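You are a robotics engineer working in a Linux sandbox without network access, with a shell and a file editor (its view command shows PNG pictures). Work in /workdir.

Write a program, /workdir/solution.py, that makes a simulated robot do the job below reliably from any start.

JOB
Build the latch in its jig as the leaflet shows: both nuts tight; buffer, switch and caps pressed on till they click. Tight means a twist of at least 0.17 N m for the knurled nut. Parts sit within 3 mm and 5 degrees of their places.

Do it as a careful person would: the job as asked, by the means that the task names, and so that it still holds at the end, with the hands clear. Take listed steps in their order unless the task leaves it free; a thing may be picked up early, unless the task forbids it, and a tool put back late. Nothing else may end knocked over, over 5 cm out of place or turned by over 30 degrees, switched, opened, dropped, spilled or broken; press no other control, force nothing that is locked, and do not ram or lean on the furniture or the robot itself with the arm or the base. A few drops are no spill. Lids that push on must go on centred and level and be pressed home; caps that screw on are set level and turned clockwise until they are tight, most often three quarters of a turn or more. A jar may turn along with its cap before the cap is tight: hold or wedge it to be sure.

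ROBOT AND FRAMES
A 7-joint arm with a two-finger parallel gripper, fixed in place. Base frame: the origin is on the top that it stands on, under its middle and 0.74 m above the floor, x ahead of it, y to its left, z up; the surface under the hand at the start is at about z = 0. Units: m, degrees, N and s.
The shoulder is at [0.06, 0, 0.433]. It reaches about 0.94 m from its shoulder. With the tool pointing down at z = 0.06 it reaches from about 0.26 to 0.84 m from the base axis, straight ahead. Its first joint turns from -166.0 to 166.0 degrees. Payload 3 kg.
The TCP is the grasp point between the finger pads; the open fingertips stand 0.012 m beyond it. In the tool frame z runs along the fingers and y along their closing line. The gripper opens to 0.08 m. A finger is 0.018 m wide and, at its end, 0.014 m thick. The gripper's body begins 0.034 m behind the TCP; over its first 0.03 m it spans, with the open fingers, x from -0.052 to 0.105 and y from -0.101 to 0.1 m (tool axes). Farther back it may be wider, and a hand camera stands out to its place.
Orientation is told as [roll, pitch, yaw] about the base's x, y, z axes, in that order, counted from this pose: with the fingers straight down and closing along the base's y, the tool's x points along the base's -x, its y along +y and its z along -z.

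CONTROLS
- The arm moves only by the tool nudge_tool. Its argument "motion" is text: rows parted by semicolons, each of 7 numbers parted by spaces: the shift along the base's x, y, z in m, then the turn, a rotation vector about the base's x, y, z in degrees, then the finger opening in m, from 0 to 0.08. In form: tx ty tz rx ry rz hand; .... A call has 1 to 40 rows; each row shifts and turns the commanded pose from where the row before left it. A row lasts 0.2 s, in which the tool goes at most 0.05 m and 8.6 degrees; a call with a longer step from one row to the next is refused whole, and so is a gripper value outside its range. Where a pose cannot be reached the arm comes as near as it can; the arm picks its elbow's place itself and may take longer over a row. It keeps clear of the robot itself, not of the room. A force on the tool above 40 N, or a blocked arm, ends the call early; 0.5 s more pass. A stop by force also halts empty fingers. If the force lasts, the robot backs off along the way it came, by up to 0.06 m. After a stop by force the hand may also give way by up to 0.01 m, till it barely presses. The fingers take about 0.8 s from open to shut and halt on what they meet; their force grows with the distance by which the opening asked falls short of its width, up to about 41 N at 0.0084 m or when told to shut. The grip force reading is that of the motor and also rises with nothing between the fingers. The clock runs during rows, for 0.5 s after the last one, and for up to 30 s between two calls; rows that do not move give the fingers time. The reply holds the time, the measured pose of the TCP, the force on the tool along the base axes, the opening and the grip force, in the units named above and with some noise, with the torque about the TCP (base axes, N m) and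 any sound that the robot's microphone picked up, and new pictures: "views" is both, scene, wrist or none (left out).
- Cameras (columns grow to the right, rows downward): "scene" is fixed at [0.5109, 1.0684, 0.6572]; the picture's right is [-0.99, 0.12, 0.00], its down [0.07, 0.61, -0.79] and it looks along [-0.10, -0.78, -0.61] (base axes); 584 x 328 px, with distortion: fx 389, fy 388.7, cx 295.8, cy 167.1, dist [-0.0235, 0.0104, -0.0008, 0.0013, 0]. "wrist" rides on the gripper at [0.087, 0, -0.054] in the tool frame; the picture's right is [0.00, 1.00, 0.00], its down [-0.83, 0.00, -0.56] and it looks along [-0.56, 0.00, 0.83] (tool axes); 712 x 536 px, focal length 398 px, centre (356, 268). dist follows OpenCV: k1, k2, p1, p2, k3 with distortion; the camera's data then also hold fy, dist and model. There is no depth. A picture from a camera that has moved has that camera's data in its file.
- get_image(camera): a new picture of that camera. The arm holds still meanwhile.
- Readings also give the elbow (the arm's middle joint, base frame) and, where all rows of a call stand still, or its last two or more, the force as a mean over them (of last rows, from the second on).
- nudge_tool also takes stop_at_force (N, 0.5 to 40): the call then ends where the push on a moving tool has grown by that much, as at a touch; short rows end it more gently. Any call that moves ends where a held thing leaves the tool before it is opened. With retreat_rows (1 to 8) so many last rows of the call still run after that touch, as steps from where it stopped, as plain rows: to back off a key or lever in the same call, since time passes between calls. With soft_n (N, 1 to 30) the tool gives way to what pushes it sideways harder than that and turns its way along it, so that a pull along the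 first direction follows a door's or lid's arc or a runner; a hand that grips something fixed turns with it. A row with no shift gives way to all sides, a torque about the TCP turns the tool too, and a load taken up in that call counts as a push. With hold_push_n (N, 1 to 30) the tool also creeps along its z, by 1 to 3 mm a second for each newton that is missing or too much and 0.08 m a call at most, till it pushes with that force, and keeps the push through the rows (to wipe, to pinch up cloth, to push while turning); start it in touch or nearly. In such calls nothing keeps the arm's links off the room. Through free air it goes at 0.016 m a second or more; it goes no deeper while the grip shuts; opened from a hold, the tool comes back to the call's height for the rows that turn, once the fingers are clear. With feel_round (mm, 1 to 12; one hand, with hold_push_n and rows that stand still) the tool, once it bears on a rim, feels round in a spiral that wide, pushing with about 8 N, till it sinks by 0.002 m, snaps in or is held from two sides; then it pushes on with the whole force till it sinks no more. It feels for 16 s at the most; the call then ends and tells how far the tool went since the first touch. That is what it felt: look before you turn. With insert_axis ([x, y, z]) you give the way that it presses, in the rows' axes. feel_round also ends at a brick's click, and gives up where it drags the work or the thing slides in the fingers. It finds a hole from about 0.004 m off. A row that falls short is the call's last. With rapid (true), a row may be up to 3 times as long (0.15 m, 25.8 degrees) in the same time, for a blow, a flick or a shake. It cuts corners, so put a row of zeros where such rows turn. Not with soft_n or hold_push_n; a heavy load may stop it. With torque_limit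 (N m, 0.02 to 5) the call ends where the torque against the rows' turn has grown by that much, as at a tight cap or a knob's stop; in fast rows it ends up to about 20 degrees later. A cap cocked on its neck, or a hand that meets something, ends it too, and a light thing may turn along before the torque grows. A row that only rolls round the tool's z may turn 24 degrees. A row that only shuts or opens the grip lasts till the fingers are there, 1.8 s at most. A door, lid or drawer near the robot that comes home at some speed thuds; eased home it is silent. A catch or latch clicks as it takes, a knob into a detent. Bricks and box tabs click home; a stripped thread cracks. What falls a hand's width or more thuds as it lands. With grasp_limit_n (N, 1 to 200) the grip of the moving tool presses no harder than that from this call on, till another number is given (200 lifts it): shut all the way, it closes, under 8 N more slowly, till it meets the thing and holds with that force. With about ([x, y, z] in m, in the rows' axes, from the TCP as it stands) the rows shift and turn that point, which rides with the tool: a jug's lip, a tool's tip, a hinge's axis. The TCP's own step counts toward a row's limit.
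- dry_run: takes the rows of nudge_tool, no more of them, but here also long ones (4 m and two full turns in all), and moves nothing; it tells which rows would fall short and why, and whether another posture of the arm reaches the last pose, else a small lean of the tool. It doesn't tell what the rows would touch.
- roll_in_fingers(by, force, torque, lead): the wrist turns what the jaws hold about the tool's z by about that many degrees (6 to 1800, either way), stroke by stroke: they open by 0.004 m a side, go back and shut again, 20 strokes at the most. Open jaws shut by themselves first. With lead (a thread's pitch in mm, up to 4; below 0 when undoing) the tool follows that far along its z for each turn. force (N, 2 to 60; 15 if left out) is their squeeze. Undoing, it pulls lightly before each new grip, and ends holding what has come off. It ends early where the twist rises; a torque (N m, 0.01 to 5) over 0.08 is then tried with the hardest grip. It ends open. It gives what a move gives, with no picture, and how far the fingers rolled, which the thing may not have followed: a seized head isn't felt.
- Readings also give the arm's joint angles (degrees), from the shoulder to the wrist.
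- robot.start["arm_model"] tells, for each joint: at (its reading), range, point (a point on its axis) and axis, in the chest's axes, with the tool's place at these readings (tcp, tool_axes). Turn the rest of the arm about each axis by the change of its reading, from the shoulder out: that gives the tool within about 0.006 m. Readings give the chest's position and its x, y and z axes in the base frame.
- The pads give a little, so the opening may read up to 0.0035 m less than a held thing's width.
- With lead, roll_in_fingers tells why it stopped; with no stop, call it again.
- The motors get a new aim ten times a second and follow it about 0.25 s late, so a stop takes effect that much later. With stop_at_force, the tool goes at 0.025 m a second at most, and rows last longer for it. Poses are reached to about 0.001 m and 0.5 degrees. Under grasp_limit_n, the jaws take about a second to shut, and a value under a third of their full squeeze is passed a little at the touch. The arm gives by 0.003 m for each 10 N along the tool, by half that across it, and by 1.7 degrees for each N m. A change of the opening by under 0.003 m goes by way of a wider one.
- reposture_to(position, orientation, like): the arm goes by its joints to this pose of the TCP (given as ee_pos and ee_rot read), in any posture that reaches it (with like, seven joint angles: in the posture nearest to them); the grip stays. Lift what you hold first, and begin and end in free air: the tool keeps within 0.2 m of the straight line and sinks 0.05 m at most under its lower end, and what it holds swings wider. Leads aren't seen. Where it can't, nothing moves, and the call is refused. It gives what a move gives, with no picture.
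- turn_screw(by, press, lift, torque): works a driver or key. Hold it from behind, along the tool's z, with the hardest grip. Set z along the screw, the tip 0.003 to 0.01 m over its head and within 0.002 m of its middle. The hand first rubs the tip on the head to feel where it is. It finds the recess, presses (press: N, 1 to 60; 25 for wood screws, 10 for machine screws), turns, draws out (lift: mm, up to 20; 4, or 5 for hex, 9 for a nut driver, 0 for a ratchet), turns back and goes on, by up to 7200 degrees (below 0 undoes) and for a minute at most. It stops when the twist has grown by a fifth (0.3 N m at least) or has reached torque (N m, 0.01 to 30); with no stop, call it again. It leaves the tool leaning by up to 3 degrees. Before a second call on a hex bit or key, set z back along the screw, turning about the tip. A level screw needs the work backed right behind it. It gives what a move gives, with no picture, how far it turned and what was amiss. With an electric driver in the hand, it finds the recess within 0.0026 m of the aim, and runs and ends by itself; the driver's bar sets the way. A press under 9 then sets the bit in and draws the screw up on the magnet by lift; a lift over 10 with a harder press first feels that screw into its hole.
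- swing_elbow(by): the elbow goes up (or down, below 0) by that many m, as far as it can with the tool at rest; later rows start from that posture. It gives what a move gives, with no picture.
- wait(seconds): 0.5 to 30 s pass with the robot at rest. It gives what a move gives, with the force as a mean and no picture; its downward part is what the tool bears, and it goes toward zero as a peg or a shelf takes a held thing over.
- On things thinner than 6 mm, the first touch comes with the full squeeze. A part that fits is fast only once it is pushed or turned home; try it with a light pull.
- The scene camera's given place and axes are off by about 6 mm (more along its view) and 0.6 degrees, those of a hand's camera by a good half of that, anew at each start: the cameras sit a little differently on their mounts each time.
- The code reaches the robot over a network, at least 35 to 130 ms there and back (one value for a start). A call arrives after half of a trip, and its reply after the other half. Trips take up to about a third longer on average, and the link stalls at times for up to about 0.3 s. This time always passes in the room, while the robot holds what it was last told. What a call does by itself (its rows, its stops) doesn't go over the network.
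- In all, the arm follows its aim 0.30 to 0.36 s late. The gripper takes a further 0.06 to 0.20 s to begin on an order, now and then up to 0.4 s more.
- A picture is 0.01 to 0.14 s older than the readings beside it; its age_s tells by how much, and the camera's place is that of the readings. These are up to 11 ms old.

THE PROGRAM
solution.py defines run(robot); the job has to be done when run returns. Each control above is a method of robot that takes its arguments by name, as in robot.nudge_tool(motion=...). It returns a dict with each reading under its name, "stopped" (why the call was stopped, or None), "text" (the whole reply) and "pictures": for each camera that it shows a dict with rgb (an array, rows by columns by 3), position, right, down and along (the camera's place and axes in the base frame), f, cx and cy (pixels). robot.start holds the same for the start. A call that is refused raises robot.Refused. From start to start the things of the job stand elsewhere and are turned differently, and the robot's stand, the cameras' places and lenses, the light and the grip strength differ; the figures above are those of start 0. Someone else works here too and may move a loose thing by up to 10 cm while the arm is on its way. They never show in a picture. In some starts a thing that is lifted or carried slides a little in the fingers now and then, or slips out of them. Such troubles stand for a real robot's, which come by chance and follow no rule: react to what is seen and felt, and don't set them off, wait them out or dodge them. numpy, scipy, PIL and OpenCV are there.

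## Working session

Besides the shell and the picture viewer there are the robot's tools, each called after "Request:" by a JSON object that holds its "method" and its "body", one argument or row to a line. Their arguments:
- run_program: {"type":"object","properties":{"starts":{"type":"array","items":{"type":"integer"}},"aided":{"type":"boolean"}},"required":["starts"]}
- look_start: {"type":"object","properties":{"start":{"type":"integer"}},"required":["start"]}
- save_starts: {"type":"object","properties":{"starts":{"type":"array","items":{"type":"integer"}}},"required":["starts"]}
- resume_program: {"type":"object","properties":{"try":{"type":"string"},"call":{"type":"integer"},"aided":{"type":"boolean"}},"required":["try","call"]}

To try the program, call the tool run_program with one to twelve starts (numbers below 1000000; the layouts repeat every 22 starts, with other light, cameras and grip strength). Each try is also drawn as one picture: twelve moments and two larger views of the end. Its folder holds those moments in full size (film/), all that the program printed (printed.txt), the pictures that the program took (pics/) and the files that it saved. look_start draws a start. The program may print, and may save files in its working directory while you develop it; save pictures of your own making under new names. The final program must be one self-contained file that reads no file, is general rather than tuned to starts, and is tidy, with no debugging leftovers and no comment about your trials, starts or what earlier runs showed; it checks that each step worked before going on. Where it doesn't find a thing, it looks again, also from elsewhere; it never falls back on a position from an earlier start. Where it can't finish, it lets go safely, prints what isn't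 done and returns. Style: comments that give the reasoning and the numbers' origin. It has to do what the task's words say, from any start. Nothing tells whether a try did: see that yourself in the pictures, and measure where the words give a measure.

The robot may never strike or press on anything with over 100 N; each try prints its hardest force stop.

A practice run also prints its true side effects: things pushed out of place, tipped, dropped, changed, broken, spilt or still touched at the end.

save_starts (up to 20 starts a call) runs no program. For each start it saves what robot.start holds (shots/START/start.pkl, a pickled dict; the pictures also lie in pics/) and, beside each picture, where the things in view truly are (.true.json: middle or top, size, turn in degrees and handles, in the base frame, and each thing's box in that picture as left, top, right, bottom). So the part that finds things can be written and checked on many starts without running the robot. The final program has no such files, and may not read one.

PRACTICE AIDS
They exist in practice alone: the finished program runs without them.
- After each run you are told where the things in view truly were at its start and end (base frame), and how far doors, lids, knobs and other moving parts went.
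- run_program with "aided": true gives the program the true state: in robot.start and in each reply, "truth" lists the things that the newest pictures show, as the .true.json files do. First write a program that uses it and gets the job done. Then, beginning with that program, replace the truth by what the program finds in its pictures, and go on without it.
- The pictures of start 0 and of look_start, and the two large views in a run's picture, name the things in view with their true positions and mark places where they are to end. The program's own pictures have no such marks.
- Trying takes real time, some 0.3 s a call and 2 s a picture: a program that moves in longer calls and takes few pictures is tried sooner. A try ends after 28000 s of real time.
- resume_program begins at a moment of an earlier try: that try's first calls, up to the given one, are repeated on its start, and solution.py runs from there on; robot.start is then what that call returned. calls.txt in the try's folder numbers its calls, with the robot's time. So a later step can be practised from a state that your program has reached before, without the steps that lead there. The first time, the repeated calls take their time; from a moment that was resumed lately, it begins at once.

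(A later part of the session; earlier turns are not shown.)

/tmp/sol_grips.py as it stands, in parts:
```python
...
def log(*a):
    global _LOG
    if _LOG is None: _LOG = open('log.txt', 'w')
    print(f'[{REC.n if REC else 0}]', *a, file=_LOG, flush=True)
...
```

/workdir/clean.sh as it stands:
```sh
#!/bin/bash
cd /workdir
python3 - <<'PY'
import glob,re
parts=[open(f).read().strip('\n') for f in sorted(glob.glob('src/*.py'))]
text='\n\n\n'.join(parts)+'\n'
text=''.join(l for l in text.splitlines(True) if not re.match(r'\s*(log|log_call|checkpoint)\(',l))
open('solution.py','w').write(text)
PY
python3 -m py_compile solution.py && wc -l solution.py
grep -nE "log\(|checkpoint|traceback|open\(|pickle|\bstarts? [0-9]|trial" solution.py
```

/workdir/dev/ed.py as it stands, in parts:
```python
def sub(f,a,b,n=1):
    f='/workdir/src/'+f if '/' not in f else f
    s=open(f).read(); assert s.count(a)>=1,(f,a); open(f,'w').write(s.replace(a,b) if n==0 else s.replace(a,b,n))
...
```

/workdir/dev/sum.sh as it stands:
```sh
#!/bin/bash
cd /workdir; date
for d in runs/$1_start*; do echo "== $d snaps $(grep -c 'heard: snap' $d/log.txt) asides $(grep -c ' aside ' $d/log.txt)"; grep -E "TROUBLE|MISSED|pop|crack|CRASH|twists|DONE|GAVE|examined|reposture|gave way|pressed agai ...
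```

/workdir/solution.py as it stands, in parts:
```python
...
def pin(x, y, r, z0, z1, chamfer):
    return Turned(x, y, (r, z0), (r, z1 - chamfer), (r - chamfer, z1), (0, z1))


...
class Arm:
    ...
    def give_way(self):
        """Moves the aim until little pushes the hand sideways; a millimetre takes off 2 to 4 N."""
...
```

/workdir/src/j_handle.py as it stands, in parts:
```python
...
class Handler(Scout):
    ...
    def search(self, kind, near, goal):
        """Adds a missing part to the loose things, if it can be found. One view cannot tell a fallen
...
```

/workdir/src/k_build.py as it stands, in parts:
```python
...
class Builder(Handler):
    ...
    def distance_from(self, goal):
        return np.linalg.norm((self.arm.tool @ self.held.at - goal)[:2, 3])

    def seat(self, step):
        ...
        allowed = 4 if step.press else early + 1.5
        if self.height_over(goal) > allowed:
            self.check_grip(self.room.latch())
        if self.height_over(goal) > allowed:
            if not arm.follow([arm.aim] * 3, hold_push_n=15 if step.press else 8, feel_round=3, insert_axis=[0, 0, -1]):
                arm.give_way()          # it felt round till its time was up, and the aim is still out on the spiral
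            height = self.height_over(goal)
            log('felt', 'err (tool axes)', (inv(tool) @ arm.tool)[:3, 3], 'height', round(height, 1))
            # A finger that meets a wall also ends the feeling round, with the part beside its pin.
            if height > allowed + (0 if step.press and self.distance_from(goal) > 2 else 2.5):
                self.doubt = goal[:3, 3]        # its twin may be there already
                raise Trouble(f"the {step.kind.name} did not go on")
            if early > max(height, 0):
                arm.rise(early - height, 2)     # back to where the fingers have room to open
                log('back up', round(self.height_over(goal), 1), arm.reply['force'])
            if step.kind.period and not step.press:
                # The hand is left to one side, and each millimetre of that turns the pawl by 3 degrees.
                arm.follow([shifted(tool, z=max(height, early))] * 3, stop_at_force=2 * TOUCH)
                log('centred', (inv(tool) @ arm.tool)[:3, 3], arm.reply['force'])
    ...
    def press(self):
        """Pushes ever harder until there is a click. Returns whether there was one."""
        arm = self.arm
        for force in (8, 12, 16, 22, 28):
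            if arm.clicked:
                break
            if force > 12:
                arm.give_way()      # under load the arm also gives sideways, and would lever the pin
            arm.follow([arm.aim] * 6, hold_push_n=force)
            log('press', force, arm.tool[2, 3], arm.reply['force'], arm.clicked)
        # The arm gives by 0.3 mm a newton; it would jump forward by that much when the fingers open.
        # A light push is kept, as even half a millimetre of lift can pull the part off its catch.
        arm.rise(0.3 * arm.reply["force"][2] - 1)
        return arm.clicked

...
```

Request:
{"method": "run_program", "body": {
  "starts": [81,82,83,84,85,86,87,88]
}}

```text
start 81: the program ran to its end; ended at 1306 s after 671 calls; force stops 0; side effects: none; picture: runs/062_start81/film.png
truly, at the start (base frame, m): back plate middle [0.71, 0.406, 0.019], turned -130.0 degrees; forked claw middle [0.272, 0.221, 0.005], turned 119.0 degrees; pawl middle [0.275, 0.419, 0.014], turned -81.0 degrees; flanged bush middle [0.635, 0.588, 0.01], turned -159.0 degrees; coil spring middle [0.347, 0.438, 0.004], turned -138.0 degrees; spacer sleeve middle [0.558, 0.253, 0.01], turned 10.0 degrees; flanged bush middle [0.59, 0.392, 0.01], turned -158.0 degrees; coil spring middle [0.208, 0.102, 0.004], turned 57.0 degrees; spacer sleeve middle [0.771, 0.311, 0.01], turned 49.0 degrees; cover plate middle [0.353, 0.136, 0.01], turned -95.0 degrees; release lever middle [0.181, 0.269, 0.011], turned -106.0 degrees; rubber buffer middle [0.4, 0.41, 0.008], turned -126.0 degrees; sensor switch middle [0.601, 0.474, 0.008], turned 64.0 degrees; knurled nut middle [0.238, 0.05, 0.008], turned -109.0 degrees; push cap middle [0.633, 0.299,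 0.007], turned 100.0 degrees; knurled nut middle [0.323, -0.026, 0.008], turned 64.0 degrees
truly, at the end (base frame, m): back plate middle [0.481, 0.297, 0.039], turned -135.0 degrees; forked claw middle [0.489, 0.312, 0.029], turned -135.0 degrees; pawl middle [0.464, 0.278, 0.039], turned -135.0 degrees; spacer sleeve middle [0.429, 0.264, 0.033], turned 19.0 degrees; spacer sleeve middle [0.531, 0.334, 0.033], turned 79.0 degrees; cover plate middle [0.48, 0.297, 0.053], turned -135.0 degrees; release lever middle [0.465, 0.261, 0.056], turned -134.0 degrees; sensor switch middle [0.508, 0.349, 0.031], turned 45.0 degrees; knurled nut middle [0.429, 0.264, 0.053], turned -157.0 degrees; push cap middle [0.464, 0.272, 0.057], turned 95.0 degrees; knurled nut middle [0.53, 0.334, 0.053], turned 81.0 degrees; push cap middle [0.502, 0.315, 0.054], turned 87.0 degrees; leaflet middle [0.612, 0.003, 0.133], turned -132.0 degrees

start 82: the program ran to its end; ended at 1267 s after 659 calls; force stops 0; side effects: none; picture: runs/062_start82/film.png
truly, at the start (base frame, m): back plate middle [0.193, 0.105, 0.019], turned 140.0 degrees; forked claw middle [0.371, -0.367, 0.005], turned 146.0 degrees; pawl middle [0.556, -0.204, 0.014], turned -16.0 degrees; flanged bush middle [0.429, 0.057, 0.01], turned 23.0 degrees; spacer sleeve middle [0.463, 0.017, 0.01], turned 46.0 degrees; flanged bush middle [0.496, -0.013, 0.01], turned 140.0 degrees; coil spring middle [0.236, -0.147, 0.004], turned 123.0 degrees; spacer sleeve middle [0.281, -0.091, 0.01], turned 31.0 degrees; cover plate middle [0.542, -0.454, 0.01], turned 81.0 degrees; release lever middle [0.644, -0.248, 0.011], turned 166.0 degrees; rubber buffer middle [0.32, 0.119,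 0.008], turned 74.0 degrees; sensor switch middle [0.535, -0.081, 0.008], turned 76.0 degrees; knurled nut middle [0.6, -0.115, 0.008], turned 138.0 degrees; push cap middle [0.338, -0.218, 0.007], turned -171.0 degrees; knurled nut middle [0.78, -0.407, 0.008], turned 116.0 degrees; push cap middle [0.215, -0.041, 0.007], turned -22.0 degrees
truly, at the end (base frame, m): back plate middle [0.41, -0.085, 0.039], turned -45.0 degrees; forked claw middle [0.395, -0.077, 0.029], turned -46.0 degrees; pawl middle [0.429, -0.102, 0.039], turned -47.0 degrees; spacer sleeve middle [0.443, -0.137, 0.033], turned 21.0 degrees; cover plate middle [0.41, -0.085, 0.053], turned -46.0 degrees; release lever middle [0.445, -0.102, 0.056], turned -46.0 degrees; sensor switch middle [0.359, -0.057, 0.031], turned -45.0 degrees; knurled nut middle [0.373, -0.035, 0.053], turned 119.0 degrees; push cap middle [0.435, -0.102, 0.057], turned 3.0 degrees; knurled nut middle [0.443, -0.137, 0.053], turned 88.0 degrees; push cap middle [0.392, -0.064, 0.054], turned -69.0 degrees; leaflet middle [0.663, 0.078, 0.133], turned -34.0 degrees

start 83: the program ran to its end; ended at 1016 s after 556 calls; force stops 0; side effects: none; picture: runs/062_start83/film.png
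truly, at the start (base frame, m): back plate middle [0.444, 0.365, 0.019], turned 41.0 degrees; forked claw middle [0.483, -0.095, 0.005], turned 31.0 degrees; pawl middle [0.258, -0.074, 0.014], turned 177.0 degrees; flanged bush middle [0.687, 0.4, 0.01], turned -169.0 degrees; coil spring middle [0.389, 0.249, 0.004], turned 156.0 degrees; spacer sleeve middle [0.749, 0.421, 0.01], turned 17.0 degrees; flanged bush middle [0.583, 0.102, 0.01], turned -62.0 degrees; coil spring middle [0.278, 0.16, 0.004], turned -46.0 degrees; spacer sleeve middle [0.713, 0.294, 0.01], turned 44.0 degrees; cover plate middle [0.358, 0.086, 0.01], turned 98.0 degrees; release lever middle [0.21, 0.208, 0.011], turned 132.0 degrees; rubber buffer middle [0.323, 0.237, 0.008], turned 166.0 degrees; sensor switch middle [0.603, 0.505, 0.008], turned -24.0 degrees; knurled nut middle [0.398, -0.065, 0.008], turned 110.0 degrees; push cap middle [0.711, 0.347, 0.007], turned 67.0 degrees; knurled nut middle [0.319, -0.131, 0.008], turned 123.0 degrees
truly, at the end (base frame, m): back plate middle [0.551, 0.227, 0.039], turned -135.0 degrees; forked claw middle [0.559, 0.242, 0.029], turned -136.0 degrees; pawl middle [0.534, 0.208, 0.039], turned -137.0 degrees; cover plate middle [0.552, 0.227, 0.053], turned -135.0 degrees; release lever middle [0.535, 0.191, 0.056], turned -136.0 degrees; knurled nut middle [0.5, 0.193, 0.053], turned 116.0 degrees; push cap middle [0.573, 0.245, 0.054], turned 41.0 degrees; knurled nut middle [0.601, 0.263, 0.053], turned 150.0 degrees; push cap middle [0.534, 0.201, 0.057], turned 96.0 degrees; leaflet middle [0.799, 0.029, 0.133], turned -147.0 degrees

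start 84: the program ran to its end; ended at 1122 s after 621 calls; force stops 0; side effects: none; picture: runs/062_start84/film.png
truly, at the start (base frame, m): back plate middle [0.834, 0.34, 0.019], turned 131.0 degrees; forked claw middle [0.363, 0.046, 0.005], turned -11.0 degrees; pawl middle [0.208, -0.121, 0.014], turned -46.0 degrees; flanged bush middle [0.323, 0.339, 0.01], turned -115.0 degrees; coil spring middle [0.352, 0.294, 0.004], turned 55.0 degrees; spacer sleeve middle [0.585, 0.345, 0.01], turned -58.0 degrees; flanged bush middle [0.411, 0.399, 0.01], turned -51.0 degrees; coil spring middle [0.195, 0.114, 0.004], turned -114.0 degrees; spacer sleeve middle [0.466, 0.361, 0.01], turned 41.0 degrees; cover plate middle [0.394, -0.148, 0.01], turned -92.0 degrees; release lever middle [0.245, 0.311, 0.011], turned 59.0 degrees; rubber buffer middle [0.597, 0.137, 0.008], turned -52.0 degrees; sensor switch middle [0.554, 0.134, 0.008], turned 128.0 degrees; knurled nut middle [0.2, 0.02, 0.008], turned 80.0 degrees; push cap middle [0.657, 0.329, 0.007], turned 23.0 degrees; knurled nut middle [0.471, 0.083, 0.008], turned 147.0 degrees
truly, at the end (base frame, m): back plate middle [0.481, 0.226, 0.039], turned -135.0 degrees; forked claw middle [0.488, 0.242, 0.029], turned -135.0 degrees; pawl middle [0.464, 0.207, 0.039], turned -135.0 degrees; cover plate middle [0.481, 0.226, 0.053], turned -136.0 degrees; release lever middle [0.465, 0.191, 0.056], turned -134.0 degrees; sensor switch middle [0.509, 0.278, 0.031], turned -135.0 degrees; knurled nut middle [0.429, 0.193, 0.053], turned 32.0 degrees; push cap middle [0.502, 0.244, 0.054], turned -2.0 degrees; knurled nut middle [0.531, 0.263, 0.053], turned 137.0 degrees; push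 cap middle [0.464, 0.201, 0.057], turned 29.0 degrees; leaflet middle [0.715, 0.023, 0.133], turned -142.0 degrees

start 85: the program ran to its end; ended at 986 s after 519 calls; force stops 0; side effects: none; picture: runs/062_start85/film.png
truly, at the start (base frame, m): back plate middle [0.773, 0.268, 0.019], turned -116.0 degrees; forked claw middle [0.222, -0.088, 0.005], turned 23.0 degrees; pawl middle [0.433, 0.253, 0.014], turned 143.0 degrees; flanged bush middle [0.669, 0.153, 0.01], turned -4.0 degrees; coil spring middle [0.321, 0.163, 0.004], turned 165.0 degrees; spacer sleeve middle [0.844, 0.12, 0.01], turned -30.0 degrees; flanged bush middle [0.57, 0.375, 0.01], turned -95.0 degrees; coil spring middle [0.583, 0.01, 0.004], turned 150.0 degrees; spacer sleeve middle [0.673, 0.326, 0.01], turned 169.0 degrees; cover plate middle [0.45, -0.009, 0.01], turned -157.0 degrees; release lever middle [0.332, -0.146, 0.011], turned 162.0 degrees; rubber buffer middle [0.642, 0.273, 0.008], turned 87.0 degrees; sensor switch middle [0.652, 0.442, 0.008], turned 124.0 degrees; knurled nut middle [0.372, 0.064, 0.008], turned 32.0 degrees; push cap middle [0.726, 0.33, 0.007], turned -136.0 degrees; knurled nut middle [0.324, -0.055, 0.008], turned -172.0 degrees
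truly, at the end (base frame, m): back plate middle [0.552, 0.155, 0.039], turned -135.0 degrees; forked claw middle [0.559, 0.17, 0.029], turned -134.0 degrees; pawl middle [0.535, 0.136, 0.039], turned -136.0 degrees; spacer sleeve middle [0.601, 0.192, 0.033], turned -10.0 degrees; cover plate middle [0.552, 0.155, 0.053], turned -135.0 degrees; release lever middle [0.536, 0.119, 0.056], turned -135.0 degrees; sensor switch middle [0.579, 0.207, 0.031], turned 45.0 degrees; knurled nut middle [0.601, 0.192, 0.053], turned 13.0 degrees; push cap middle [0.573, 0.174, 0.054], turned -171.0 degrees; knurled nut middle [0.5, 0.122, 0.053], turned -169.0 degrees; push cap middle [0.535, 0.13, 0.057], turned 112.0 degrees; leaflet middle [0.686, -0.143, 0.133], turned -151.0 degrees

start 86: the program ran to its end; ended at 1230 s after 650 calls; force stops 0; side effects: none; picture: runs/062_start86/film.png
truly, at the start (base frame, m): back plate middle [0.353, 0.618, 0.019], turned -67.0 degrees; forked claw middle [0.388, 0.445, 0.005], turned 42.0 degrees; pawl middle [0.139, 0.397, 0.014], turned -16.0 degrees; flanged bush middle [0.141, 0.541, 0.01], turned -50.0 degrees; coil spring middle [0.237, 0.234, 0.004], turned 118.0 degrees; spacer sleeve middle [0.122, 0.246, 0.01], turned -123.0 degrees; flanged bush middle [0.211, 0.35, 0.01], turned 34.0 degrees; coil spring middle [0.195, 0.196, 0.004], turned 124.0 degrees; spacer sleeve middle [0.197, 0.456, 0.01], turned -95.0 degrees; cover plate middle [0.393, 0.149, 0.01], turned 105.0 degrees; release lever middle [0.027, 0.261, 0.011], turned 164.0 degrees; rubber buffer middle [0.154, 0.214, 0.008], turned -1.0 degrees; sensor switch middle [0.267, 0.672, 0.008], turned -74.0 degrees; knurled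 nut middle [0.256, 0.164, 0.008], turned -2.0 degrees; push cap middle [0.069, 0.502, 0.007], turned -132.0 degrees; knurled nut middle [0.245, -0.059, 0.008], turned -150.0 degrees
truly, at the end (base frame, m): back plate middle [0.28, 0.4, 0.039], turned -90.0 degrees; forked claw middle [0.275, 0.416, 0.029], turned -89.0 degrees; pawl middle [0.282, 0.375, 0.039], turned -91.0 degrees; cover plate middle [0.28, 0.4, 0.053], turned -90.0 degrees; release lever middle [0.294, 0.363, 0.056], turned -93.0 degrees; sensor switch middle [0.263, 0.456, 0.031], turned -90.0 degrees; knurled nut middle [0.267, 0.34, 0.053], turned -49.0 degrees; push cap middle [0.282, 0.428, 0.054], turned 178.0 degrees; knurled nut middle [0.289, 0.461, 0.053], turned -155.0 degrees; push cap middle [0.286, 0.37, 0.057], turned 28.0 degrees; leaflet middle [0.559, 0.418, 0.133], turned -92.0 degrees

start 87: the program ran to its end; ended at 1075 s after 555 calls; force stops 0; side effects: none; picture: runs/062_start87/film.png
truly, at the start (base frame, m): back plate middle [0.781, 0.394, 0.019], turned 123.0 degrees; forked claw middle [0.505, 0.35, 0.005], turned 5.0 degrees; pawl middle [0.362, 0.269, 0.014], turned 10.0 degrees; flanged bush middle [0.676, 0.31, 0.01], turned -149.0 degrees; coil spring middle [0.391, 0.202, 0.004], turned 130.0 degrees; spacer sleeve middle [0.427, 0.465, 0.01], turned 145.0 degrees; flanged bush middle [0.427, 0.33, 0.01], turned 50.0 degrees; coil spring middle [0.249, 0.334, 0.004], turned -39.0 degrees; spacer sleeve middle [0.611, 0.422, 0.01], turned 81.0 degrees; cover plate middle [0.359, -0.066, 0.01], turned -61.0 degrees; release lever middle [0.179, 0.046, 0.011], turned 31.0 degrees; rubber buffer middle [0.428, 0.417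, 0.008], turned -141.0 degrees; sensor switch middle [0.592, 0.137, 0.008], turned -93.0 degrees; knurled nut middle [0.305, -0.149, 0.008], turned -113.0 degrees; push cap middle [0.577, 0.551, 0.007], turned -81.0 degrees; knurled nut middle [0.439, 0.116, 0.008], turned 44.0 degrees
truly, at the end (base frame, m): back plate middle [0.552, 0.226, 0.039], turned -135.0 degrees; forked claw middle [0.559, 0.242, 0.029], turned -136.0 degrees; pawl middle [0.535, 0.208, 0.039], turned -136.0 degrees; cover plate middle [0.552, 0.227, 0.053], turned -135.0 degrees; release lever middle [0.536, 0.191, 0.056], turned -136.0 degrees; sensor switch middle [0.58, 0.278, 0.031], turned -135.0 degrees; knurled nut middle [0.601, 0.263, 0.053], turned -86.0 degrees; push cap middle [0.535, 0.201, 0.057], turned -126.0 degrees; knurled nut middle [0.5, 0.193, 0.053], turned 19.0 degrees; push cap middle [0.573, 0.245, 0.054], turned -97.0 degrees; leaflet middle [0.716, 0.036, 0.133], turned -139.0 degrees

start 88: the program ran to its end; ended at 981 s after 532 calls; force stops 0; side effects: none; picture: runs/062_start88/film.png
truly, at the start (base frame, m): back plate middle [0.457, 0.548, 0.019], turned -99.0 degrees; forked claw middle [0.63, 0.275, 0.005], turned 109.0 degrees; pawl middle [0.362, 0.32, 0.014], turned 72.0 degrees; flanged bush middle [0.711, 0.427, 0.01], turned 153.0 degrees; coil spring middle [0.399, 0.403, 0.004], turned 165.0 degrees; spacer sleeve middle [0.346, 0.387, 0.01], turned 52.0 degrees; flanged bush middle [0.495, 0.191, 0.01], turned -69.0 degrees; coil spring middle [0.255, 0.319, 0.004], turned 179.0 degrees; spacer sleeve middle [0.654, 0.429, 0.01], turned 69.0 degrees; cover plate middle [0.259, 0.149, 0.01], turned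 -121.0 degrees; release lever middle [0.263, -0.15, 0.011], turned 120.0 degrees; rubber buffer middle [0.607, 0.53, 0.008], turned 52.0 degrees; sensor switch middle [0.405, 0.137, 0.008], turned -166.0 degrees; knurled nut middle [0.442, 0.086, 0.008], turned -173.0 degrees; push cap middle [0.559, 0.445, 0.007], turned -55.0 degrees; knurled nut middle [0.388, 0.001, 0.008], turned -128.0 degrees
truly, at the end (base frame, m): back plate middle [0.481, 0.297, 0.039], turned -135.0 degrees; forked claw middle [0.489, 0.312, 0.029], turned -135.0 degrees; pawl middle [0.464, 0.279, 0.039], turned -137.0 degrees; cover plate middle [0.481, 0.297, 0.053], turned -136.0 degrees; release lever middle [0.465, 0.262, 0.056], turned -134.0 degrees; sensor switch middle [0.509, 0.349, 0.031], turned -136.0 degrees; knurled nut middle [0.531, 0.334, 0.053], turned 138.0 degrees; push cap middle [0.464, 0.272, 0.057], turned -105.0 degrees; knurled nut middle [0.429, 0.264, 0.053], turned -122.0 degrees; push cap middle [0.502, 0.315, 0.054], turned 158.0 degrees; leaflet middle [0.69, 0.06, 0.133], turned -123.0 degrees
```

```bash
cd /workdir && bash dev/sum.sh 062; for d in runs/062_start*; do cat $d/printed.txt; done
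```

```text
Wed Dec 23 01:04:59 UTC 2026
== runs/062_start81 snaps 5 asides 5
[66]    heard: pop
[71] pressed again sensor switch True
[115] reposture [138.1, 54.3, -107.6, 144.0, 55.0, 70.9, -40.3] [419.81  35.23 349.    -0.53   0.     0.  ]
[292]    gave way [7.1 8. ] [2.8, 6.5, 5.0]
[293]    gave way [2.8 6.5] [-4.1, 2.4, 9.6]
[294]    gave way [-4.1  2.4] [1.0, -1.1, 9.4]
[398]    twists 0.277 37.0
[594]    twists 0.287 37.4
[665] DONE 1300.0
== runs/062_start82 snaps 4 asides 9
[98]    gave way [-2.6 -2.3] [-1.2, 2.1, 9.7]
[100]    gave way [-4.6  3.7] [2.6, -2.0, 12.1]
[101]    gave way [ 2.6 -2. ] [-2.5, 1.5, 23.7]
[102]    gave way [-2.5  1.5] [-2.5, 0.8, 32.0]
[103]    gave way [-2.5  0.8] [1.6, -0.1, 27.4]
[106] TROUBLE the rubber buffer did not click [414.9 -79.9  41.7] 12.9 
[108]    gave way [ 2.7 -0.1] [4.5, -0.7, 8.2]
[109]    gave way [ 4.5 -0.7] [4.3, -1.4, 4.0]
[110]    gave way [ 4.3 -1.4] [-2.9, 0.3, 14.3]
[111]    gave way [-2.9  0.3] [0.5, 0.4, 6.9]
[449]    twists 0.273 28.4
[470] reposture [-55.0, -21.0, 41.8, 148.3, 18.6, 49.1, -178.4] [418.3  -13.41 350.8  164.31   0.19  -0.05]
[570]    twists 0.273 27.8
[654] DONE 1261.9
== runs/062_start83 snaps 4 asides 3
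[371]    twists 0.277 34.5
[482]    twists 0.277 34.1
[551] DONE 1011.0
== runs/062_start84 snaps 4 asides 5
[398]    twists 0.263 27.0
[549]    twists 0.257 27.1
[616] DONE 1116.6
== runs/062_start85 snaps 4 asides 2
[356]    twists 0.277 34.6
[457]    twists 0.283 35.2
[514] DONE 980.7
== runs/062_start86 snaps 4 asides 7
[445]    twists 0.287 36.1
[569]    twists 0.283 36.0
[644] DONE 1224.2
== runs/062_start87 snaps 4 asides 3
[138] examined flanged bush [427. 330.  10.] 3 (array([364.81, 399.94,   9.75]), 0, 0.76, True)
[378]    twists 0.277 43.1
[395]    gave way [5.7 8. ] [1.1, 3.5, 8.1]
[396]    gave way [1.1 3.5] [0.1, 2.7, 8.0]
[397]    gave way [0.1 2.7] [1.4, -0.8, 8.9]
[483]    twists 0.3 43.1
[550] DONE 1070.3
== runs/062_start88 snaps 4 asides 2
[352]    twists 0.28 41.6
[455]    twists 0.28 40.9
[527] DONE 976.0
```

```bash
cd /workdir && awk '/approach rubber/{f=1} f{print; n++} /placed rubber/{exit}' runs/062_start82/log.txt | cut -c1-190 | tail -48; echo; grep -E "^\[(5[5-9]|6[0-9]|7[0-2])\]" runs/062_start81/log.txt | cut -c1-190
```

```text
[85] approach rubber buffer True True [285.43  24.26  18.5   55.74   0.    -0.  ] 14 22.0 [-5.9, 38.9, 12.1, 146.3, -120.8, 8.8, 44.6]
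[85]   seen rubber buffer [-0.02  0.2  -0.  ] [ 0. -0. -0.] 0.98
[86]   at grasp [-0.2  -0.48 -0.4 ] None
[87] shut 13.0 14 28.5 [0.6, -0.3, 0.1] middle [-3.08  0.07 10.  ] moved [-0.    0.87  0.  ] [ 0. -0.  0.] 0.95
[90]   grip 13.0 [0. 0. 0.] moved [ 0.01 -0.01 -0.  ] [-0.03 -0.18 -0.  ] 0.97
[90]   plate [-0.14 -0.25] -0.36 0.76 576
[90] over [364.47 -11.41  40.71  51.03  -0.27   0.05] early 0.0 room 0.3 [-30.0, 27.3, 5.9, 151.3, -59.7, 3.0, -4.8]
[92] seat err [-0.66  0.63  7.49] [0.08 0.27 0.08] [-0.3, -0.3, 0.3] height 7.5
[92] checkpoint seat rubber buffer
[93]   grip 13.0 [0. 0. 0.] moved [ 0.03 -0.08 -0.  ] [0.06 0.13 0.  ] 0.83
[94]    stopped: stopped in row 3: it sank and bears again, or is held from two sides; the commanded pose is now the measured one
[94] felt err (tool axes) [ 6.66 -4.19 -1.26] height 1.3
[95] press 8 41.9 [-1.5, -0.6, 6.9] False
[96] press 12 41.800000000000004 [-1.1, -0.4, 9.8] False
[97] press 16 41.7 [-2.6, -2.3, 15.5] False
[98]    gave way [-2.6 -2.3] [-1.2, 2.1, 9.7]
[99] press 22 41.6 [-4.6, 3.7, 27.5] False
[100]    gave way [-4.6  3.7] [2.6, -2.0, 12.1]
[101]    gave way [ 2.6 -2. ] [-2.5, 1.5, 23.7]
[102]    gave way [-2.5  1.5] [-2.5, 0.8, 32.0]
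[103]    gave way [-2.5  0.8] [1.6, -0.1, 27.4]
[104] press 28 41.5 [4.1, -1.7, 27.3] False
[106]   grip 12.9 [ 0.  -0.5 -1. ] moved [ 0.02 -0.08 -0.45] [ 0.13 -1.16 -0.  ] 0.8
[106] no click 7.871484936460757 1.5055743268856183 0.972972495637292
[106] TROUBLE the rubber buffer did not click [414.9 -79.9  41.7] 12.9 
[106] checkpoint trouble
[108]    gave way [ 2.7 -0.1] [4.5, -0.7, 8.2]
[109]    gave way [ 4.5 -0.7] [4.3, -1.4, 4.0]
[110]    gave way [ 4.3 -1.4] [-2.9, 0.3, 14.3]
[111]    gave way [-2.9  0.3] [0.5, 0.4, 6.9]
[114]   grip 13.2 [0. 0. 0.] moved [0.02 0.1  0.13] [-0.1  -0.19 -0.  ] 0.92
[116] aside rubber buffer lean 0 [476.09 -31.7   17.08  75.5   -1.43   0.32] [ 0.23 -1.22  0.12] [-0.3, 0.5, 0.0]
[121] approach rubber buffer False True [476.46 -31.54  18.2   75.26   0.     0.  ] 14 22.0 [-57.4, 35.7, 18.7, 134.3, -44.4, 15.7, -42.4]
[121]   seen rubber buffer [-0.48 -2.33  0.3 ] [ 0. -0.  0.] 0.98
[123] approach rubber buffer True True [477.29 -31.81  18.5   75.53   0.    -0.  ] 14 22.0 [-52.6, 43.3, 12.8, 129.4, -48.1, 11.9, -39.5]
[123]   seen rubber buffer [0.21 0.27 0.  ] [ 0. -0.  0.] 0.98
[124]   at grasp [1.48 0.18 0.4 ] None
[125] shut 13.1 14 27.7 [0.8, 0.4, -0.6] middle [-2.19 -0.06 11.12] moved [1.71 0.39 0.  ] [-0. -0.  0.] 0.68
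[128]   grip 13.1 [ 0.   -0.25  1.  ] moved [ 0.03 -0.03 -0.21] [0.06 0.88 0.  ] 0.87
[128]   plate [-0.65  0.  ] -0.27 0.81 581
[128] over [364.78 -11.23  41.61  55.93   0.65  -0.38] early 0.0 room 0.5 [-30.0, 27.2, 6.1, 151.5, -58.7, 3.1, -10.4]
[130] seat err [-0.1  -0.68  7.39] [-0.    0.22 -0.2 ] [0.2, -0.4, 0.2] height 7.4
[130] checkpoint seat rubber buffer
[131]   grip 13.1 [0. 0. 0.] moved [ 0.03 -0.01  0.08] [ 0.11  0.21 -0.  ] 0.59
[132]    heard: snap
[132]    stopped: stopped in row 3: it sank and bears again, or is held from two sides; the commanded pose is now the measured one
[132] felt err (tool axes) [-1.63  0.09  1.14] height -1.2
[136] placed rubber buffer [0.57 0.33] 10.0 like 0.75 288.9

[58]   grip 23.3 [0. 0. 0.] moved [0.04 0.01 0.01] [-0.07  0.07  0.33] 0.97
[58]   plate [-0.1  -0.62] 0.22 0.81 635
[58] over [567.74  37.95  37.73  97.24  -0.11  -0.07] early 0.0 room 2.4 [11.6, 44.3, 23.1, 116.9, -38.3, 26.3, -71.1]
[60] seat err [1.39 0.58 8.07] [ 0.04 -0.02  0.31] [0.3, -0.3, 1.0] height 8.1
[60] checkpoint seat sensor switch
[61]   grip 23.3 [0. 0. 0.] moved [ 0.02  0.   -0.02] [ 0.05  0.08 -0.21] 0.97
[62]    heard: snap
[62]    stopped: stopped in row 3: it sank and bears again, or is held from two sides; the commanded pose is now the measured one
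[62] felt err (tool axes) [-0.56  0.16 -0.08] height 0.1
[66]    heard: pop
[66] placed sensor switch [0.33 0.1 ] 180.0 like 0.81 135.4
[66] checkpoint sensor switch
[69]    heard: snap
[71] pressed again sensor switch True
```

```bash
cd /workdir && cat > /tmp/f.py <<'E'
import glob,re
n=0
for d in sorted(glob.glob('runs/0[3-6]*_start*')):
    try: L=open(d+'/log.txt').read().splitlines()
    except: continue
    kind=None
    for i,l in enumerate(L):
        if 'checkpoint seat' in l: kind=l.split('seat ')[1]
        m=re.search(r'felt err \(tool axes\) \[(.*)\] height (\S+)',l)
        if m:
            n+=1
            e=[float(x) for x in m[1].split()]
            if (e[0]**2+e[1]**2)**.5>2.6:
                nx=next((k for k in L[i+1:i+25] if 'placed' in k or 'TROUBLE' in k),'')
                print(d[5:],kind,e,m[2],'->',nx[:90])
print(n)
E
python3 /tmp/f.py
```

```text
059_start76 forked claw [2.05, 1.63, -1.75] 2.7 -> [134] placed forked claw [-0.15 -0.12] -1.22 like 0.65 274.8
059_start79 rubber buffer [1.74, 2.61, -6.16] 6.1 -> [81] TROUBLE the rubber buffer did not click [445.4 244.1  39. ] 13.100000000000001 
062_start82 rubber buffer [6.66, -4.19, -1.26] 1.3 -> [106] TROUBLE the rubber buffer did not click [414.9 -79.9  41.7] 12.9 
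062_start88 rubber buffer [-2.37, -1.1, 0.91] -0.9 -> [86] placed rubber buffer [0.43 0.8 ] -58.61 like 0.78 168.0
319
```

```bash
cd /workdir && cat > /tmp/e.py <<'E'
exec(open('/workdir/dev/ed.py').read())
sub('k_build.py','''            if force > 12:
                arm.give_way()      # under load the arm also gives sideways, and would lever the pin
''','')
sub('k_build.py','''            # A finger that meets a wall also ends the feeling round, with the part beside its pin.
            if height > allowed + (0 if step.press and self.distance_from(goal) > 2 else 2.5):
''','''            # The feeling round also ends where a finger meets a wall, or the part sinks beside its pin.
            if height > allowed + 2.5 or self.distance_from(goal) > (2 if step.press and height > allowed else 4):
''')
E
python3 /tmp/e.py; ./clean.sh; python3 -m pyflakes solution.py 2>/dev/null | head; sed -n 40,92p src/a_geom.py; cat src/b_shape.py
```

```text
2207 solution.py
537:        logs = np.log(cv2.GaussianBlur(self.smooth, (0, 0), 0.5) + 4)
    return U


def apply(T, points):
    return np.asarray(points, float) @ T[:3, :3].T + T[:3, 3]


def shifted(T, x=0.0, y=0.0, z=0.0):
    return pose(x, y, z) @ T


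def turn_between(A, B):
    """Rotation vector, in the outer frame's axes, that turns pose A into pose B."""
    return Rotation.from_matrix(B[:3, :3] @ A[:3, :3].T).as_rotvec(degrees=True)


def turn_onto(a, b):
    """The least turn that takes the unit vector a onto b."""
    return screw(turn=unit(np.cross(a, b) + (1e-9, 0, 0)) * math.degrees(math.acos(np.clip(np.dot(a, b), -1, 1))))


def yaw_of(T):
    return math.degrees(math.atan2(T[1, 0] - T[0, 1], T[0, 0] + T[1, 1]))


def lean_of(T):
    return math.degrees(math.acos(np.clip(T[2, 2], -1, 1)))


def wrap(angle, period=360.0):
    return (angle + period / 2) % period - period / 2


def unit(v):
    v = np.asarray(v, float)
    return v / (np.linalg.norm(v, axis=-1, keepdims=True) + 1e-12)


def heading(angle):
    return np.array([math.cos(math.radians(angle)), math.sin(math.radians(angle)), 0.0])


def arc(x, y, r, start, end, n):
    a = np.radians(np.linspace(start, end, n))
    return list(zip(x + r * np.cos(a), y + r * np.sin(a)))


def hole(x, y, r):
    return arc(x, y, r, 360, 15, 24)


def rectangle(x0, y0, x1, y1):
    return [(x0, y0), (x1, y0), (x1, y1), (x0, y1)]
# ---------------------------------------------------------------------------------------------
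# Shapes
# ---------------------------------------------------------------------------------------------

def edge_rows(points, tangent, normal_a, normal_b):
    """Edge samples: place, direction and the normals of the two faces that meet there."""
    return np.hstack([np.broadcast_to(np.asarray(v, float), points.shape)
                      for v in (points, tangent, normal_a, normal_b)])


class Prism:
    """An outline (counter-clockwise) with holes (clockwise), drawn up from z0 to z1."""

    def __init__(self, z0, z1, *loops):
        self.z0, self.z1 = z0, z1
        self.loops = [np.array(loop, float) for loop in loops]

    def edges(self, step):
        rows = []
        for loop in self.loops:
            sides = np.roll(loop, -1, 0) - loop
            along = np.c_[unit(sides), np.zeros(len(loop))]
            out = np.cross(along, (0, 0, 1))
            for i, (corner, side) in enumerate(zip(loop, sides)):
                n = max(1, round(np.linalg.norm(side) / step))
                xy = corner + side * (np.arange(n)[:, None] + 0.5) / n
                rows.append(edge_rows(np.c_[xy, np.full(n, self.z1)], along[i], (0, 0, 1), out[i]))
                rows.append(edge_rows(np.c_[xy, np.full(n, self.z0)], along[i], (0, 0, -1), out[i]))
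                z = np.arange(self.z0 + step, self.z1 - step / 2, step)
                if len(z) and along[i - 1] @ out[i] > 0:
                    rows.append(edge_rows(np.c_[np.tile(corner, (len(z), 1)), z], (0, 0, 1), out[i - 1], out[i]))
        return np.vstack(rows)

    def faces(self):
        """Lists of loops that together cover the solid in any picture."""
        tops = [np.c_[loop, np.full(len(loop), self.z1)] for loop in self.loops]
        faces = [tops]
        for top in tops:
            foot = top - (0, 0, self.z1 - self.z0)
            faces += [[quad] for quad in np.stack([top, np.roll(top, 1, 0), np.roll(foot, 1, 0), foot], 1)]
        return faces

    def height(self, x, y):
        inside = np.zeros(x.shape, bool)
        for loop in self.loops:
            for (ax, ay), (bx, by) in zip(loop, np.roll(loop, -1, 0)):
                if ay != by:
                    inside ^= ((ay > y) != (by > y)) & (x < ax + (y - ay) * (bx - ax) / (by - ay))
        return inside * self.z1


class Turned:
    """A profile of (radius, z), from the foot's rim upward and then inward, spun about a vertical axis."""

    def __init__(self, x, y, *profile):
        self.centre = np.array([x, y, 0.0])
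        self.profile = np.array(profile, float)

    def ring(self, n, phase=0.0):
        a = (np.arange(n) + phase) * 2 * np.pi / n
        return np.c_[np.cos(a), np.sin(a), np.zeros(n)]

    def edges(self, step):
        up = np.array([0, 0, 1.0])
        runs = unit(np.diff(self.profile, axis=0))
        normals = [(0, -1)] + [(dz, -dr) for dr, dz in runs] + [(0, -1)]
        rows = []
        for (r, z), a, b in zip(self.profile, normals, normals[1:]):
            if r > 0:
                out = self.ring(max(12, round(2 * np.pi * r / step)))
                rows.append(edge_rows(self.centre + r * out + z * up, np.cross(up, out),
                                      a[0] * out + a[1] * up, b[0] * out + b[1] * up))
        out, before, after = self.ring(36), self.ring(36, -0.5), self.ring(36, 0.5)
        for (r0, z0), (r1, z1), (dr, dz) in zip(self.profile, self.profile[1:], runs):
            n = int((z1 - z0) / step)
            for s in (np.arange(n) + 0.5) / max(n, 1):
                rows.append(edge_rows(self.centre + (r0 + s * (r1 - r0)) * out + (z0 + s * (z1 - z0)) * up,
                                      dr * out + dz * up, dz * before - dr * up, dz * after - dr * up))
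        return np.vstack(rows)

    def faces(self):
        rings = [self.centre + r * self.ring(16) + (0, 0, z) for r, z in self.profile]
        return [[quad] for a, b in zip(rings, rings[1:])
                for quad in np.stack([a, np.roll(a, 1, 0), np.roll(b, 1, 0), b], 1)]

    def height(self, x, y):
        r = np.hypot(x - self.centre[0], y - self.centre[1])
        top = np.zeros(r.shape)
        for (r0, z0), (r1, z1) in zip(self.profile, self.profile[1:]):
            if r1 < r0:
                top = np.maximum(top, ((r <= r0) & (r >= r1)) * (z0 + (r - r0) * (z1 - z0) / (r1 - r0)))
        return top


class Shape:
    """A rigid thing with its foot at z = 0: edges to fit, faces to draw, a height map to hide and hit things."""
    CELL = 0.25

    def __init__(self, *solids, step=1.0, marks=(), creases=True):
        self.solids = solids
        rows = np.vstack([solid.edges(step) for solid in solids + tuple(marks)])
        self.points, self.tangent, self.normal_a, self.normal_b = np.hsplit(rows, 4)
        self.sharp = ((self.normal_a * self.normal_b).sum(1) < 0.75) & creases
        self.low, self.high = self.points.min(0), self.points.max(0)
        self.middle = (self.low + self.high) / 2
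        self.radius = np.linalg.norm((self.points - self.middle)[:, :2], axis=1).max()
        self.size = np.linalg.norm(self.points - self.middle, axis=1).max()
        self.corner = self.low[:2] - 1
        x, y = np.meshgrid(*[np.arange(a, b + 1, self.CELL) for a, b in zip(self.corner, self.high)])
        self.top = np.max([solid.height(x, y) for solid in solids], axis=0).astype(np.float32)
        self.area = (self.top > 0).sum() * self.CELL ** 2
        # Points on the edges and the tops, to keep the hand away from.
        tops = np.dstack([x, y, self.top])[::16, ::16].reshape(-1, 3)
        skin = np.vstack([self.points, tops[tops[:, 2] > 0]])
        self.skin = skin[np.unique(np.rint(skin / (1, 1, 3)), axis=0, return_index=True)[1]]
        faces = [face for solid in solids for face in solid.faces()]
        self.vertices = np.vstack([loop for face in faces for loop in face])
        self.hull = self.vertices[ConvexHull(self.vertices).vertices]
        ends = iter(np.cumsum([len(loop) for face in faces for loop in face]))
        self.faces = [[slice(end - len(loop), end) for loop, end in zip(face, ends)] for face in faces]

    def contains(self, points):
        ij = np.rint((points[..., :2] - self.corner) / self.CELL).astype(int)
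        i = np.clip(ij[..., 0], 0, self.top.shape[1] - 1)
        j = np.clip(ij[..., 1], 0, self.top.shape[0] - 1)
        return (points[..., 2] > 0) & (points[..., 2] < self.top[j, i])

    def hides(self, points, eye):
        """Which of these points (own frame) the shape hides from the eye."""
        way = unit(eye - points)
        way[np.abs(way) < 1e-6] = 1e-6
        a, b = (self.low - points) / way, (self.high - points) / way
        enter, leave = np.maximum(np.minimum(a, b).max(1), 0), np.maximum(a, b).min(1)
        hidden = np.zeros(len(points), bool)
        k = np.flatnonzero(leave > enter)
        if len(k):
            t = enter[k, None] + (leave - enter)[k, None] * np.linspace(0, 1, 40)
            hidden[k] = self.contains(points[k, None] + way[k, None] * t[..., None]).any(1)
        return hidden

    def seen_edges(self, eye):
        """Indices of the edge samples that show from the eye (own frame), and which are outlines."""
        sight = eye - self.points
        a, b = (self.normal_a * sight).sum(1) > 0, (self.normal_b * sight).sum(1) > 0
        k = np.flatnonzero((a != b) | (a & self.sharp))
        # Lift the samples off the surface so that the height map's cells do not hide them.
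        lifted = self.points[k] + 0.45 * unit(self.normal_a[k] + self.normal_b[k]) + 0.3 * unit(sight[k])
        k = k[~self.hides(lifted, eye)]
        return k, (a != b)[k]
```

```bash
cd /workdir && cat src/e_view.py
```

```text
# ---------------------------------------------------------------------------------------------
# Pictures
# ---------------------------------------------------------------------------------------------

# Colours as (log R/G, log B/G) less the green bench's, which takes out the light and the camera's
# cast. They are the medians of the kit's parts under many lights; black counts as grey.
PALETTE = [("bench", 0.0, 0.0), ("grey", 0.19, 0.16), ("grey", 0.26, 0.05), ("brass", 0.31, -0.35),
           ("brass", 0.40, -0.75), ("orange", 0.90, -0.60), ("red", 1.0, 0.03), ("blue", -0.19, 0.62)]


def camera_pose(picture):
    T = np.eye(4)
    T[:3, :3] = Rotation.from_matrix(np.array([picture[k] for k in ("right", "down", "along")]).T).as_matrix()
    T[:3, 3] = np.asarray(picture["position"]) * 1000 - ORIGIN
    return T


class Thing:
    """A part at a pose, with how well it matched the picture (0 to 1) and how closely it was seen (pixels a mm)."""

    def __init__(self, kind, at, score=1.0, detail=0.0):
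        self.kind, self.at, self.score, self.detail = kind, at, score, detail

    @property
    def middle(self):
        return apply(self.at, self.kind.shape.middle)

    @property
    def corners(self):
        return apply(self.at, self.kind.shape.hull)

    @property
    def stands(self):
        """Whether it stands upright on the bench."""
        return lean_of(self.at) < 1 and abs(self.at[2, 3]) < 0.5

    @property
    def trust(self):
        return self.score * min(self.detail, 2.0) ** 0.5

    @property
    def certain(self):
        return self.score > 0.62 and self.detail > 0.85

    def overlaps(self, other):
        small, large = sorted((self, other), key=lambda thing: thing.kind.shape.radius)
        spots = np.vstack([apply(large.at, large.kind.shape.skin), large.middle])
        return np.linalg.norm((spots - small.middle)[:, :2], axis=1).min() < 6

    def matches(self, other):
        """Whether this is the same place, within the error of a distant view."""
        turn = wrap(yaw_of(inv(self.at) @ other.at), self.kind.period) if self.kind.period else 0
        return np.linalg.norm(self.middle - other.middle) < 4 and abs(turn) < 6

    def sits_at(self, goal):
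        """Whether it is at this pose, with something to spare of the job's 3 mm and 5 degrees."""
        off = inv(goal) @ self.at
        turn = wrap(yaw_of(off), self.kind.period) if self.kind.period else 0
        return np.linalg.norm(off[:3, 3]) < 2.2 and abs(turn) < 4 and lean_of(off) < 3


class View:
    """A picture and the pinhole camera that took it; for the wrist camera also the hand's pose and opening."""

    def __init__(self, picture, camera, tool=None, opening=WIDEST):
        self.camera, self.tool, self.opening = camera, tool, opening
        self.f, self.centre = picture["f"], np.array([picture["cx"], picture["cy"]])
        self.rgb = np.ascontiguousarray(picture["rgb"])
        if picture.get("dist") is not None:
            pinhole = np.array([[self.f, 0, self.centre[0]], [0, self.f, self.centre[1]], [0, 0, 1]])
            lens = pinhole.copy()
            lens[1, 1] = picture.get("fy", self.f)
            self.rgb = cv2.undistort(self.rgb, lens, np.asarray(picture["dist"], float), None, pinhole)
        self.size = np.array(self.rgb.shape[1::-1])
        self.smooth = cv2.GaussianBlur(self.rgb.astype(np.float32), (0, 0), 0.7)
        self.blind = np.zeros(self.rgb.shape[:2], np.uint8)      # pixels that say nothing about the bench
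        if tool is not None:
            for box in finger_boxes(opening):
                self.mask(apply(tool, corners_of(box + [[-1.5], [1.5]])))
        self.colours, self.light = {}, None

    @property
    def eye(self):
        return self.camera[:3, 3]

    def project(self, points):
        local = apply(inv(self.camera), points)
        return local[..., :2] / np.maximum(local[..., 2:], 5) * self.f + self.centre

    def scale(self, point):
        """Pixels to the millimetre at this point."""
        return self.f / max((point - self.eye) @ self.camera[:3, 2], 5)

    def inside(self, pixels, border=3):
        return ((pixels > border) & (pixels < self.size - 1 - border)).all(-1)

    def on_level(self, pixels, z):
        """Where these pixels' rays meet the level z."""
        pixels = np.asarray(pixels, float)
        ray = np.concatenate([(pixels - self.centre) / self.f, np.ones_like(pixels[..., :1])], -1)
        ray = ray @ self.camera[:3, :3].T
        return self.eye + ray * (z - self.eye[2]) / np.minimum(ray[..., 2:], -0.02)

    def sample(self, image, pixels, mode=cv2.INTER_LINEAR):
        return cv2.remap(image, pixels.astype(np.float32), None, mode, borderMode=cv2.BORDER_REPLICATE)

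    def mask(self, corners):
        """Blinds the view where the convex body with these corners shows."""
        local = apply(inv(self.camera), corners)
        front, back = local[local[:, 2] > 10], local[local[:, 2] <= 10]
        cuts = [a + (b - a) * (a[2] - 10) / (a[2] - b[2]) for a in front for b in back]
        if len(front):
            pixels = self.project(apply(self.camera, np.vstack([front] + cuts)))
            cv2.fillConvexPoly(self.blind, cv2.convexHull(np.rint(pixels).astype(np.int32)), 1)

    def silhouette(self, shape, at, corner=(0, 0), size=None, zoom=1.0):
        """The pixels that a thing covers, in a window of the picture (by default the whole)."""
        pixels = (self.project(apply(at, shape.vertices)) - corner + 0.5) * zoom - 0.5
        pixels = np.rint(np.clip(pixels, -1e4, 1e4) * 8).astype(np.int32)
        image = np.zeros(tuple(self.size if size is None else size)[::-1], np.uint8)
        for face in shape.faces:
            cv2.fillPoly(image, [pixels[loop] for loop in face], 1, cv2.LINE_8, 3)
        return image

    def sort_colours(self, bench=None):
        """Sorts the pixels into the palette's colours. Returns the bench's colour, which is taken
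        from the picture itself unless that shows too little of it."""
        logs = np.log(cv2.GaussianBlur(self.smooth, (0, 0), 0.5) + 4)
        tint = np.dstack([logs[..., 0] - logs[..., 1], logs[..., 2] - logs[..., 1], logs.mean(2)])
        green = tint[::3, ::3][self.blind[::3, ::3] == 0]
        if bench is None:
            green = green[(green[:, :2].sum(1) < -0.2) & (green[:, 0] < -0.04) & (green[:, 0] > -0.5)]
        else:
            green = green[np.linalg.norm(green[:, :2] - bench[:2], axis=1) < 0.1]
        if len(green) > 2000 or bench is None:
            bench = np.median(green, axis=0) if len(green) else np.zeros(3)
        tint -= bench.astype(np.float32)
        nearest = np.argmin([(tint[..., 0] - u) ** 2 + (tint[..., 1] - v) ** 2 for _, u, v in PALETTE], axis=0)
        for name in {name for name, _, _ in PALETTE}:
            self.colours[name] = np.isin(nearest, [i for i, entry in enumerate(PALETTE) if entry[0] == name])
        self.light = tint[..., 2]
        return bench

    def edges_of(self, shape, at, screens):
        """Points and directions of the thing's edges that show, and which of them are outlines."""
        k, outline = shape.seen_edges(apply(inv(at), self.eye))
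        points = apply(at, shape.points[k])
        seen = self.inside(self.project(points))
        if self.tool is not None:
            back = inv(self.tool)
            seen &= ~behind_boxes(apply(back, points), apply(back, self.eye), finger_boxes(self.opening))
        for other_shape, other_at in screens:
            back = inv(other_at)
            seen[seen] = ~other_shape.hides(apply(back, points[seen] + 0.8 * unit(self.eye - points[seen])),
                                            apply(back, self.eye))
        return k[seen], outline[seen]

    def directions(self, shape, at, k):
        """The way these edge samples run in the picture."""
        points = apply(at, shape.points[k])
        return unit(self.project(points + 0.1 * shape.tangent[k] @ at[:3, :3].T) - self.project(points))

    def gradients(self):
        """For each pixel, the factors of xx, xy and yy that give the squared steepness across an edge running along (x, y)."""
        dx, dy = (cv2.Sobel(self.smooth, -1, *order, scale=0.125) for order in ((1, 0), (0, 1)))
        return np.dstack([(dy * dy).sum(2), -2 * (dx * dy).sum(2), (dx * dx).sum(2)])

    def edge_offsets(self, pixels, normals, reach):
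        """Distance along each normal to the steepest change of colour within reach, and its steepness."""
        steps = np.arange(-reach - 1, reach + 1.01, 0.5)
        profile = self.sample(self.smooth, pixels[:, None] + normals[:, None] * steps[:, None])
        slope, steps = np.linalg.norm(profile[:, 2:] - profile[:, :-2], axis=2), steps[1:-1]
        k = np.argmax((slope * np.exp(-0.5 * (steps / reach) ** 2))[:, 1:-1], axis=1) + 1
        a, b, c = (slope[np.arange(len(k)), k + d] for d in (-1, 0, 1))
        return steps[k] + 0.5 * np.clip(0.5 * (a - c) / np.minimum(a - 2 * b + c, -1e-6), -1, 1), b

    def edge_scores(self, shape, at, poses, screens=()):
        """How well the thing's edges lie on the picture's (0 to 1) at each of many poses near this one."""
        k, _ = self.edges_of(shape, at, screens)
        if len(k) < 8:
            return np.zeros(len(poses))
        k = k[::math.ceil(len(k) / 200)]
        along, tensor = self.directions(shape, at, k), self.gradients()
        across = np.c_[along[:, 0] ** 2, along[:, 0] * along[:, 1], along[:, 1] ** 2].astype(np.float32)
        scores = []
        for part in np.array_split(poses, math.ceil(len(poses) / 4000)):
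            pixels = self.project(shape.points[k] @ part[:, :3, :3].transpose(0, 2, 1) + part[:, None, :3, 3])
            steepness = np.sqrt(np.maximum((self.sample(tensor, pixels) * across).sum(2), 0))
            scores.append((steepness / (steepness + 2 * Fit.STEEP)).mean(1))
        return np.concatenate(scores)


class Fit:
    """Moves a shape until its edges lie on the edges in the views (robust Gauss-Newton).

    slack is how far it may be expected to shift (mm) and turn (degrees) along the axes of `frame`;
    with mount_slack the camera's place on the hand is estimated along with it. Afterwards `at` is
    the pose and `support` the share of the visible outline that has an edge within a pixel."""
    STEEP = 5.0       # grey levels a pixel: above the cameras' grain

    def __init__(self, views, shape, at, slack, frame=None, reaches=(6, 4, 2.5, 2, 2), screens=(), mount_slack=None):
        frame = pose(*apply(at, shape.middle)) if frame is None else frame
        local, cameras = inv(frame) @ at, [view.camera for view in views]
        prior = 1 / np.square(np.r_[slack, [0] * 6 if mount_slack is None else mount_slack] + 1e-4)
        state = np.zeros(12)
        self.at, self.mount, self.support, self.count = at, np.eye(4), 0.0, 0
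        for reach in reaches:
            found = [self.measure(view, shape, frame, state, reach, screens) for view in views]
            slopes, offsets, steep, outline = (np.concatenate(column) for column in zip(*found))
            if steep.sum() < 8:
                self.support = 0.0
                return
            self.support, self.count = np.mean((steep & (np.abs(offsets) < 1))[outline]), outline.sum()
            slopes, offsets, step = slopes[steep], offsets[steep], np.zeros(12)
            for _ in range(4):
                # Neighbouring samples share their errors, hence the low weight of each.
                weight = 0.5 / (1 + ((offsets - slopes @ step) / max(0.4, reach / 3)) ** 2)
                step = np.linalg.solve(slopes.T @ (slopes * weight[:, None]) + np.diag(prior),
                                       slopes.T @ (offsets * weight) - prior * state)
            state += step
            self.at = frame @ screw(state[:3], state[3:6]) @ local
            self.mount = screw(state[6:9], state[9:])
            for view, camera in zip(views, cameras):
                view.camera = camera @ self.mount

    def measure(self, view, shape, frame, state, reach, screens):
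        k, outline = view.edges_of(shape, self.at, screens)
        if not len(k):
            return np.zeros((0, 12)), np.zeros(0), np.zeros(0, bool), np.zeros(0, bool)
        points = apply(self.at, shape.points[k])
        pixels = view.project(points)
        normals = view.directions(shape, self.at, k)[:, ::-1] * (1, -1)
        offsets, steepness = view.edge_offsets(pixels, normals, reach)
        seen = apply(inv(view.camera), points)
        gain = np.c_[normals, -(normals * seen[:, :2]).sum(1) / seen[:, 2]] * view.f / seen[:, 2:]
        framed = gain @ view.camera[:3, :3].T @ frame[:3, :3]
        lever = apply(inv(frame), points) - state[:3]
        slopes = np.hstack([framed, np.radians(np.cross(lever, framed)), -gain, -np.radians(np.cross(seen, gain))])
        return slopes, offsets, steepness > self.STEEP, outline
```

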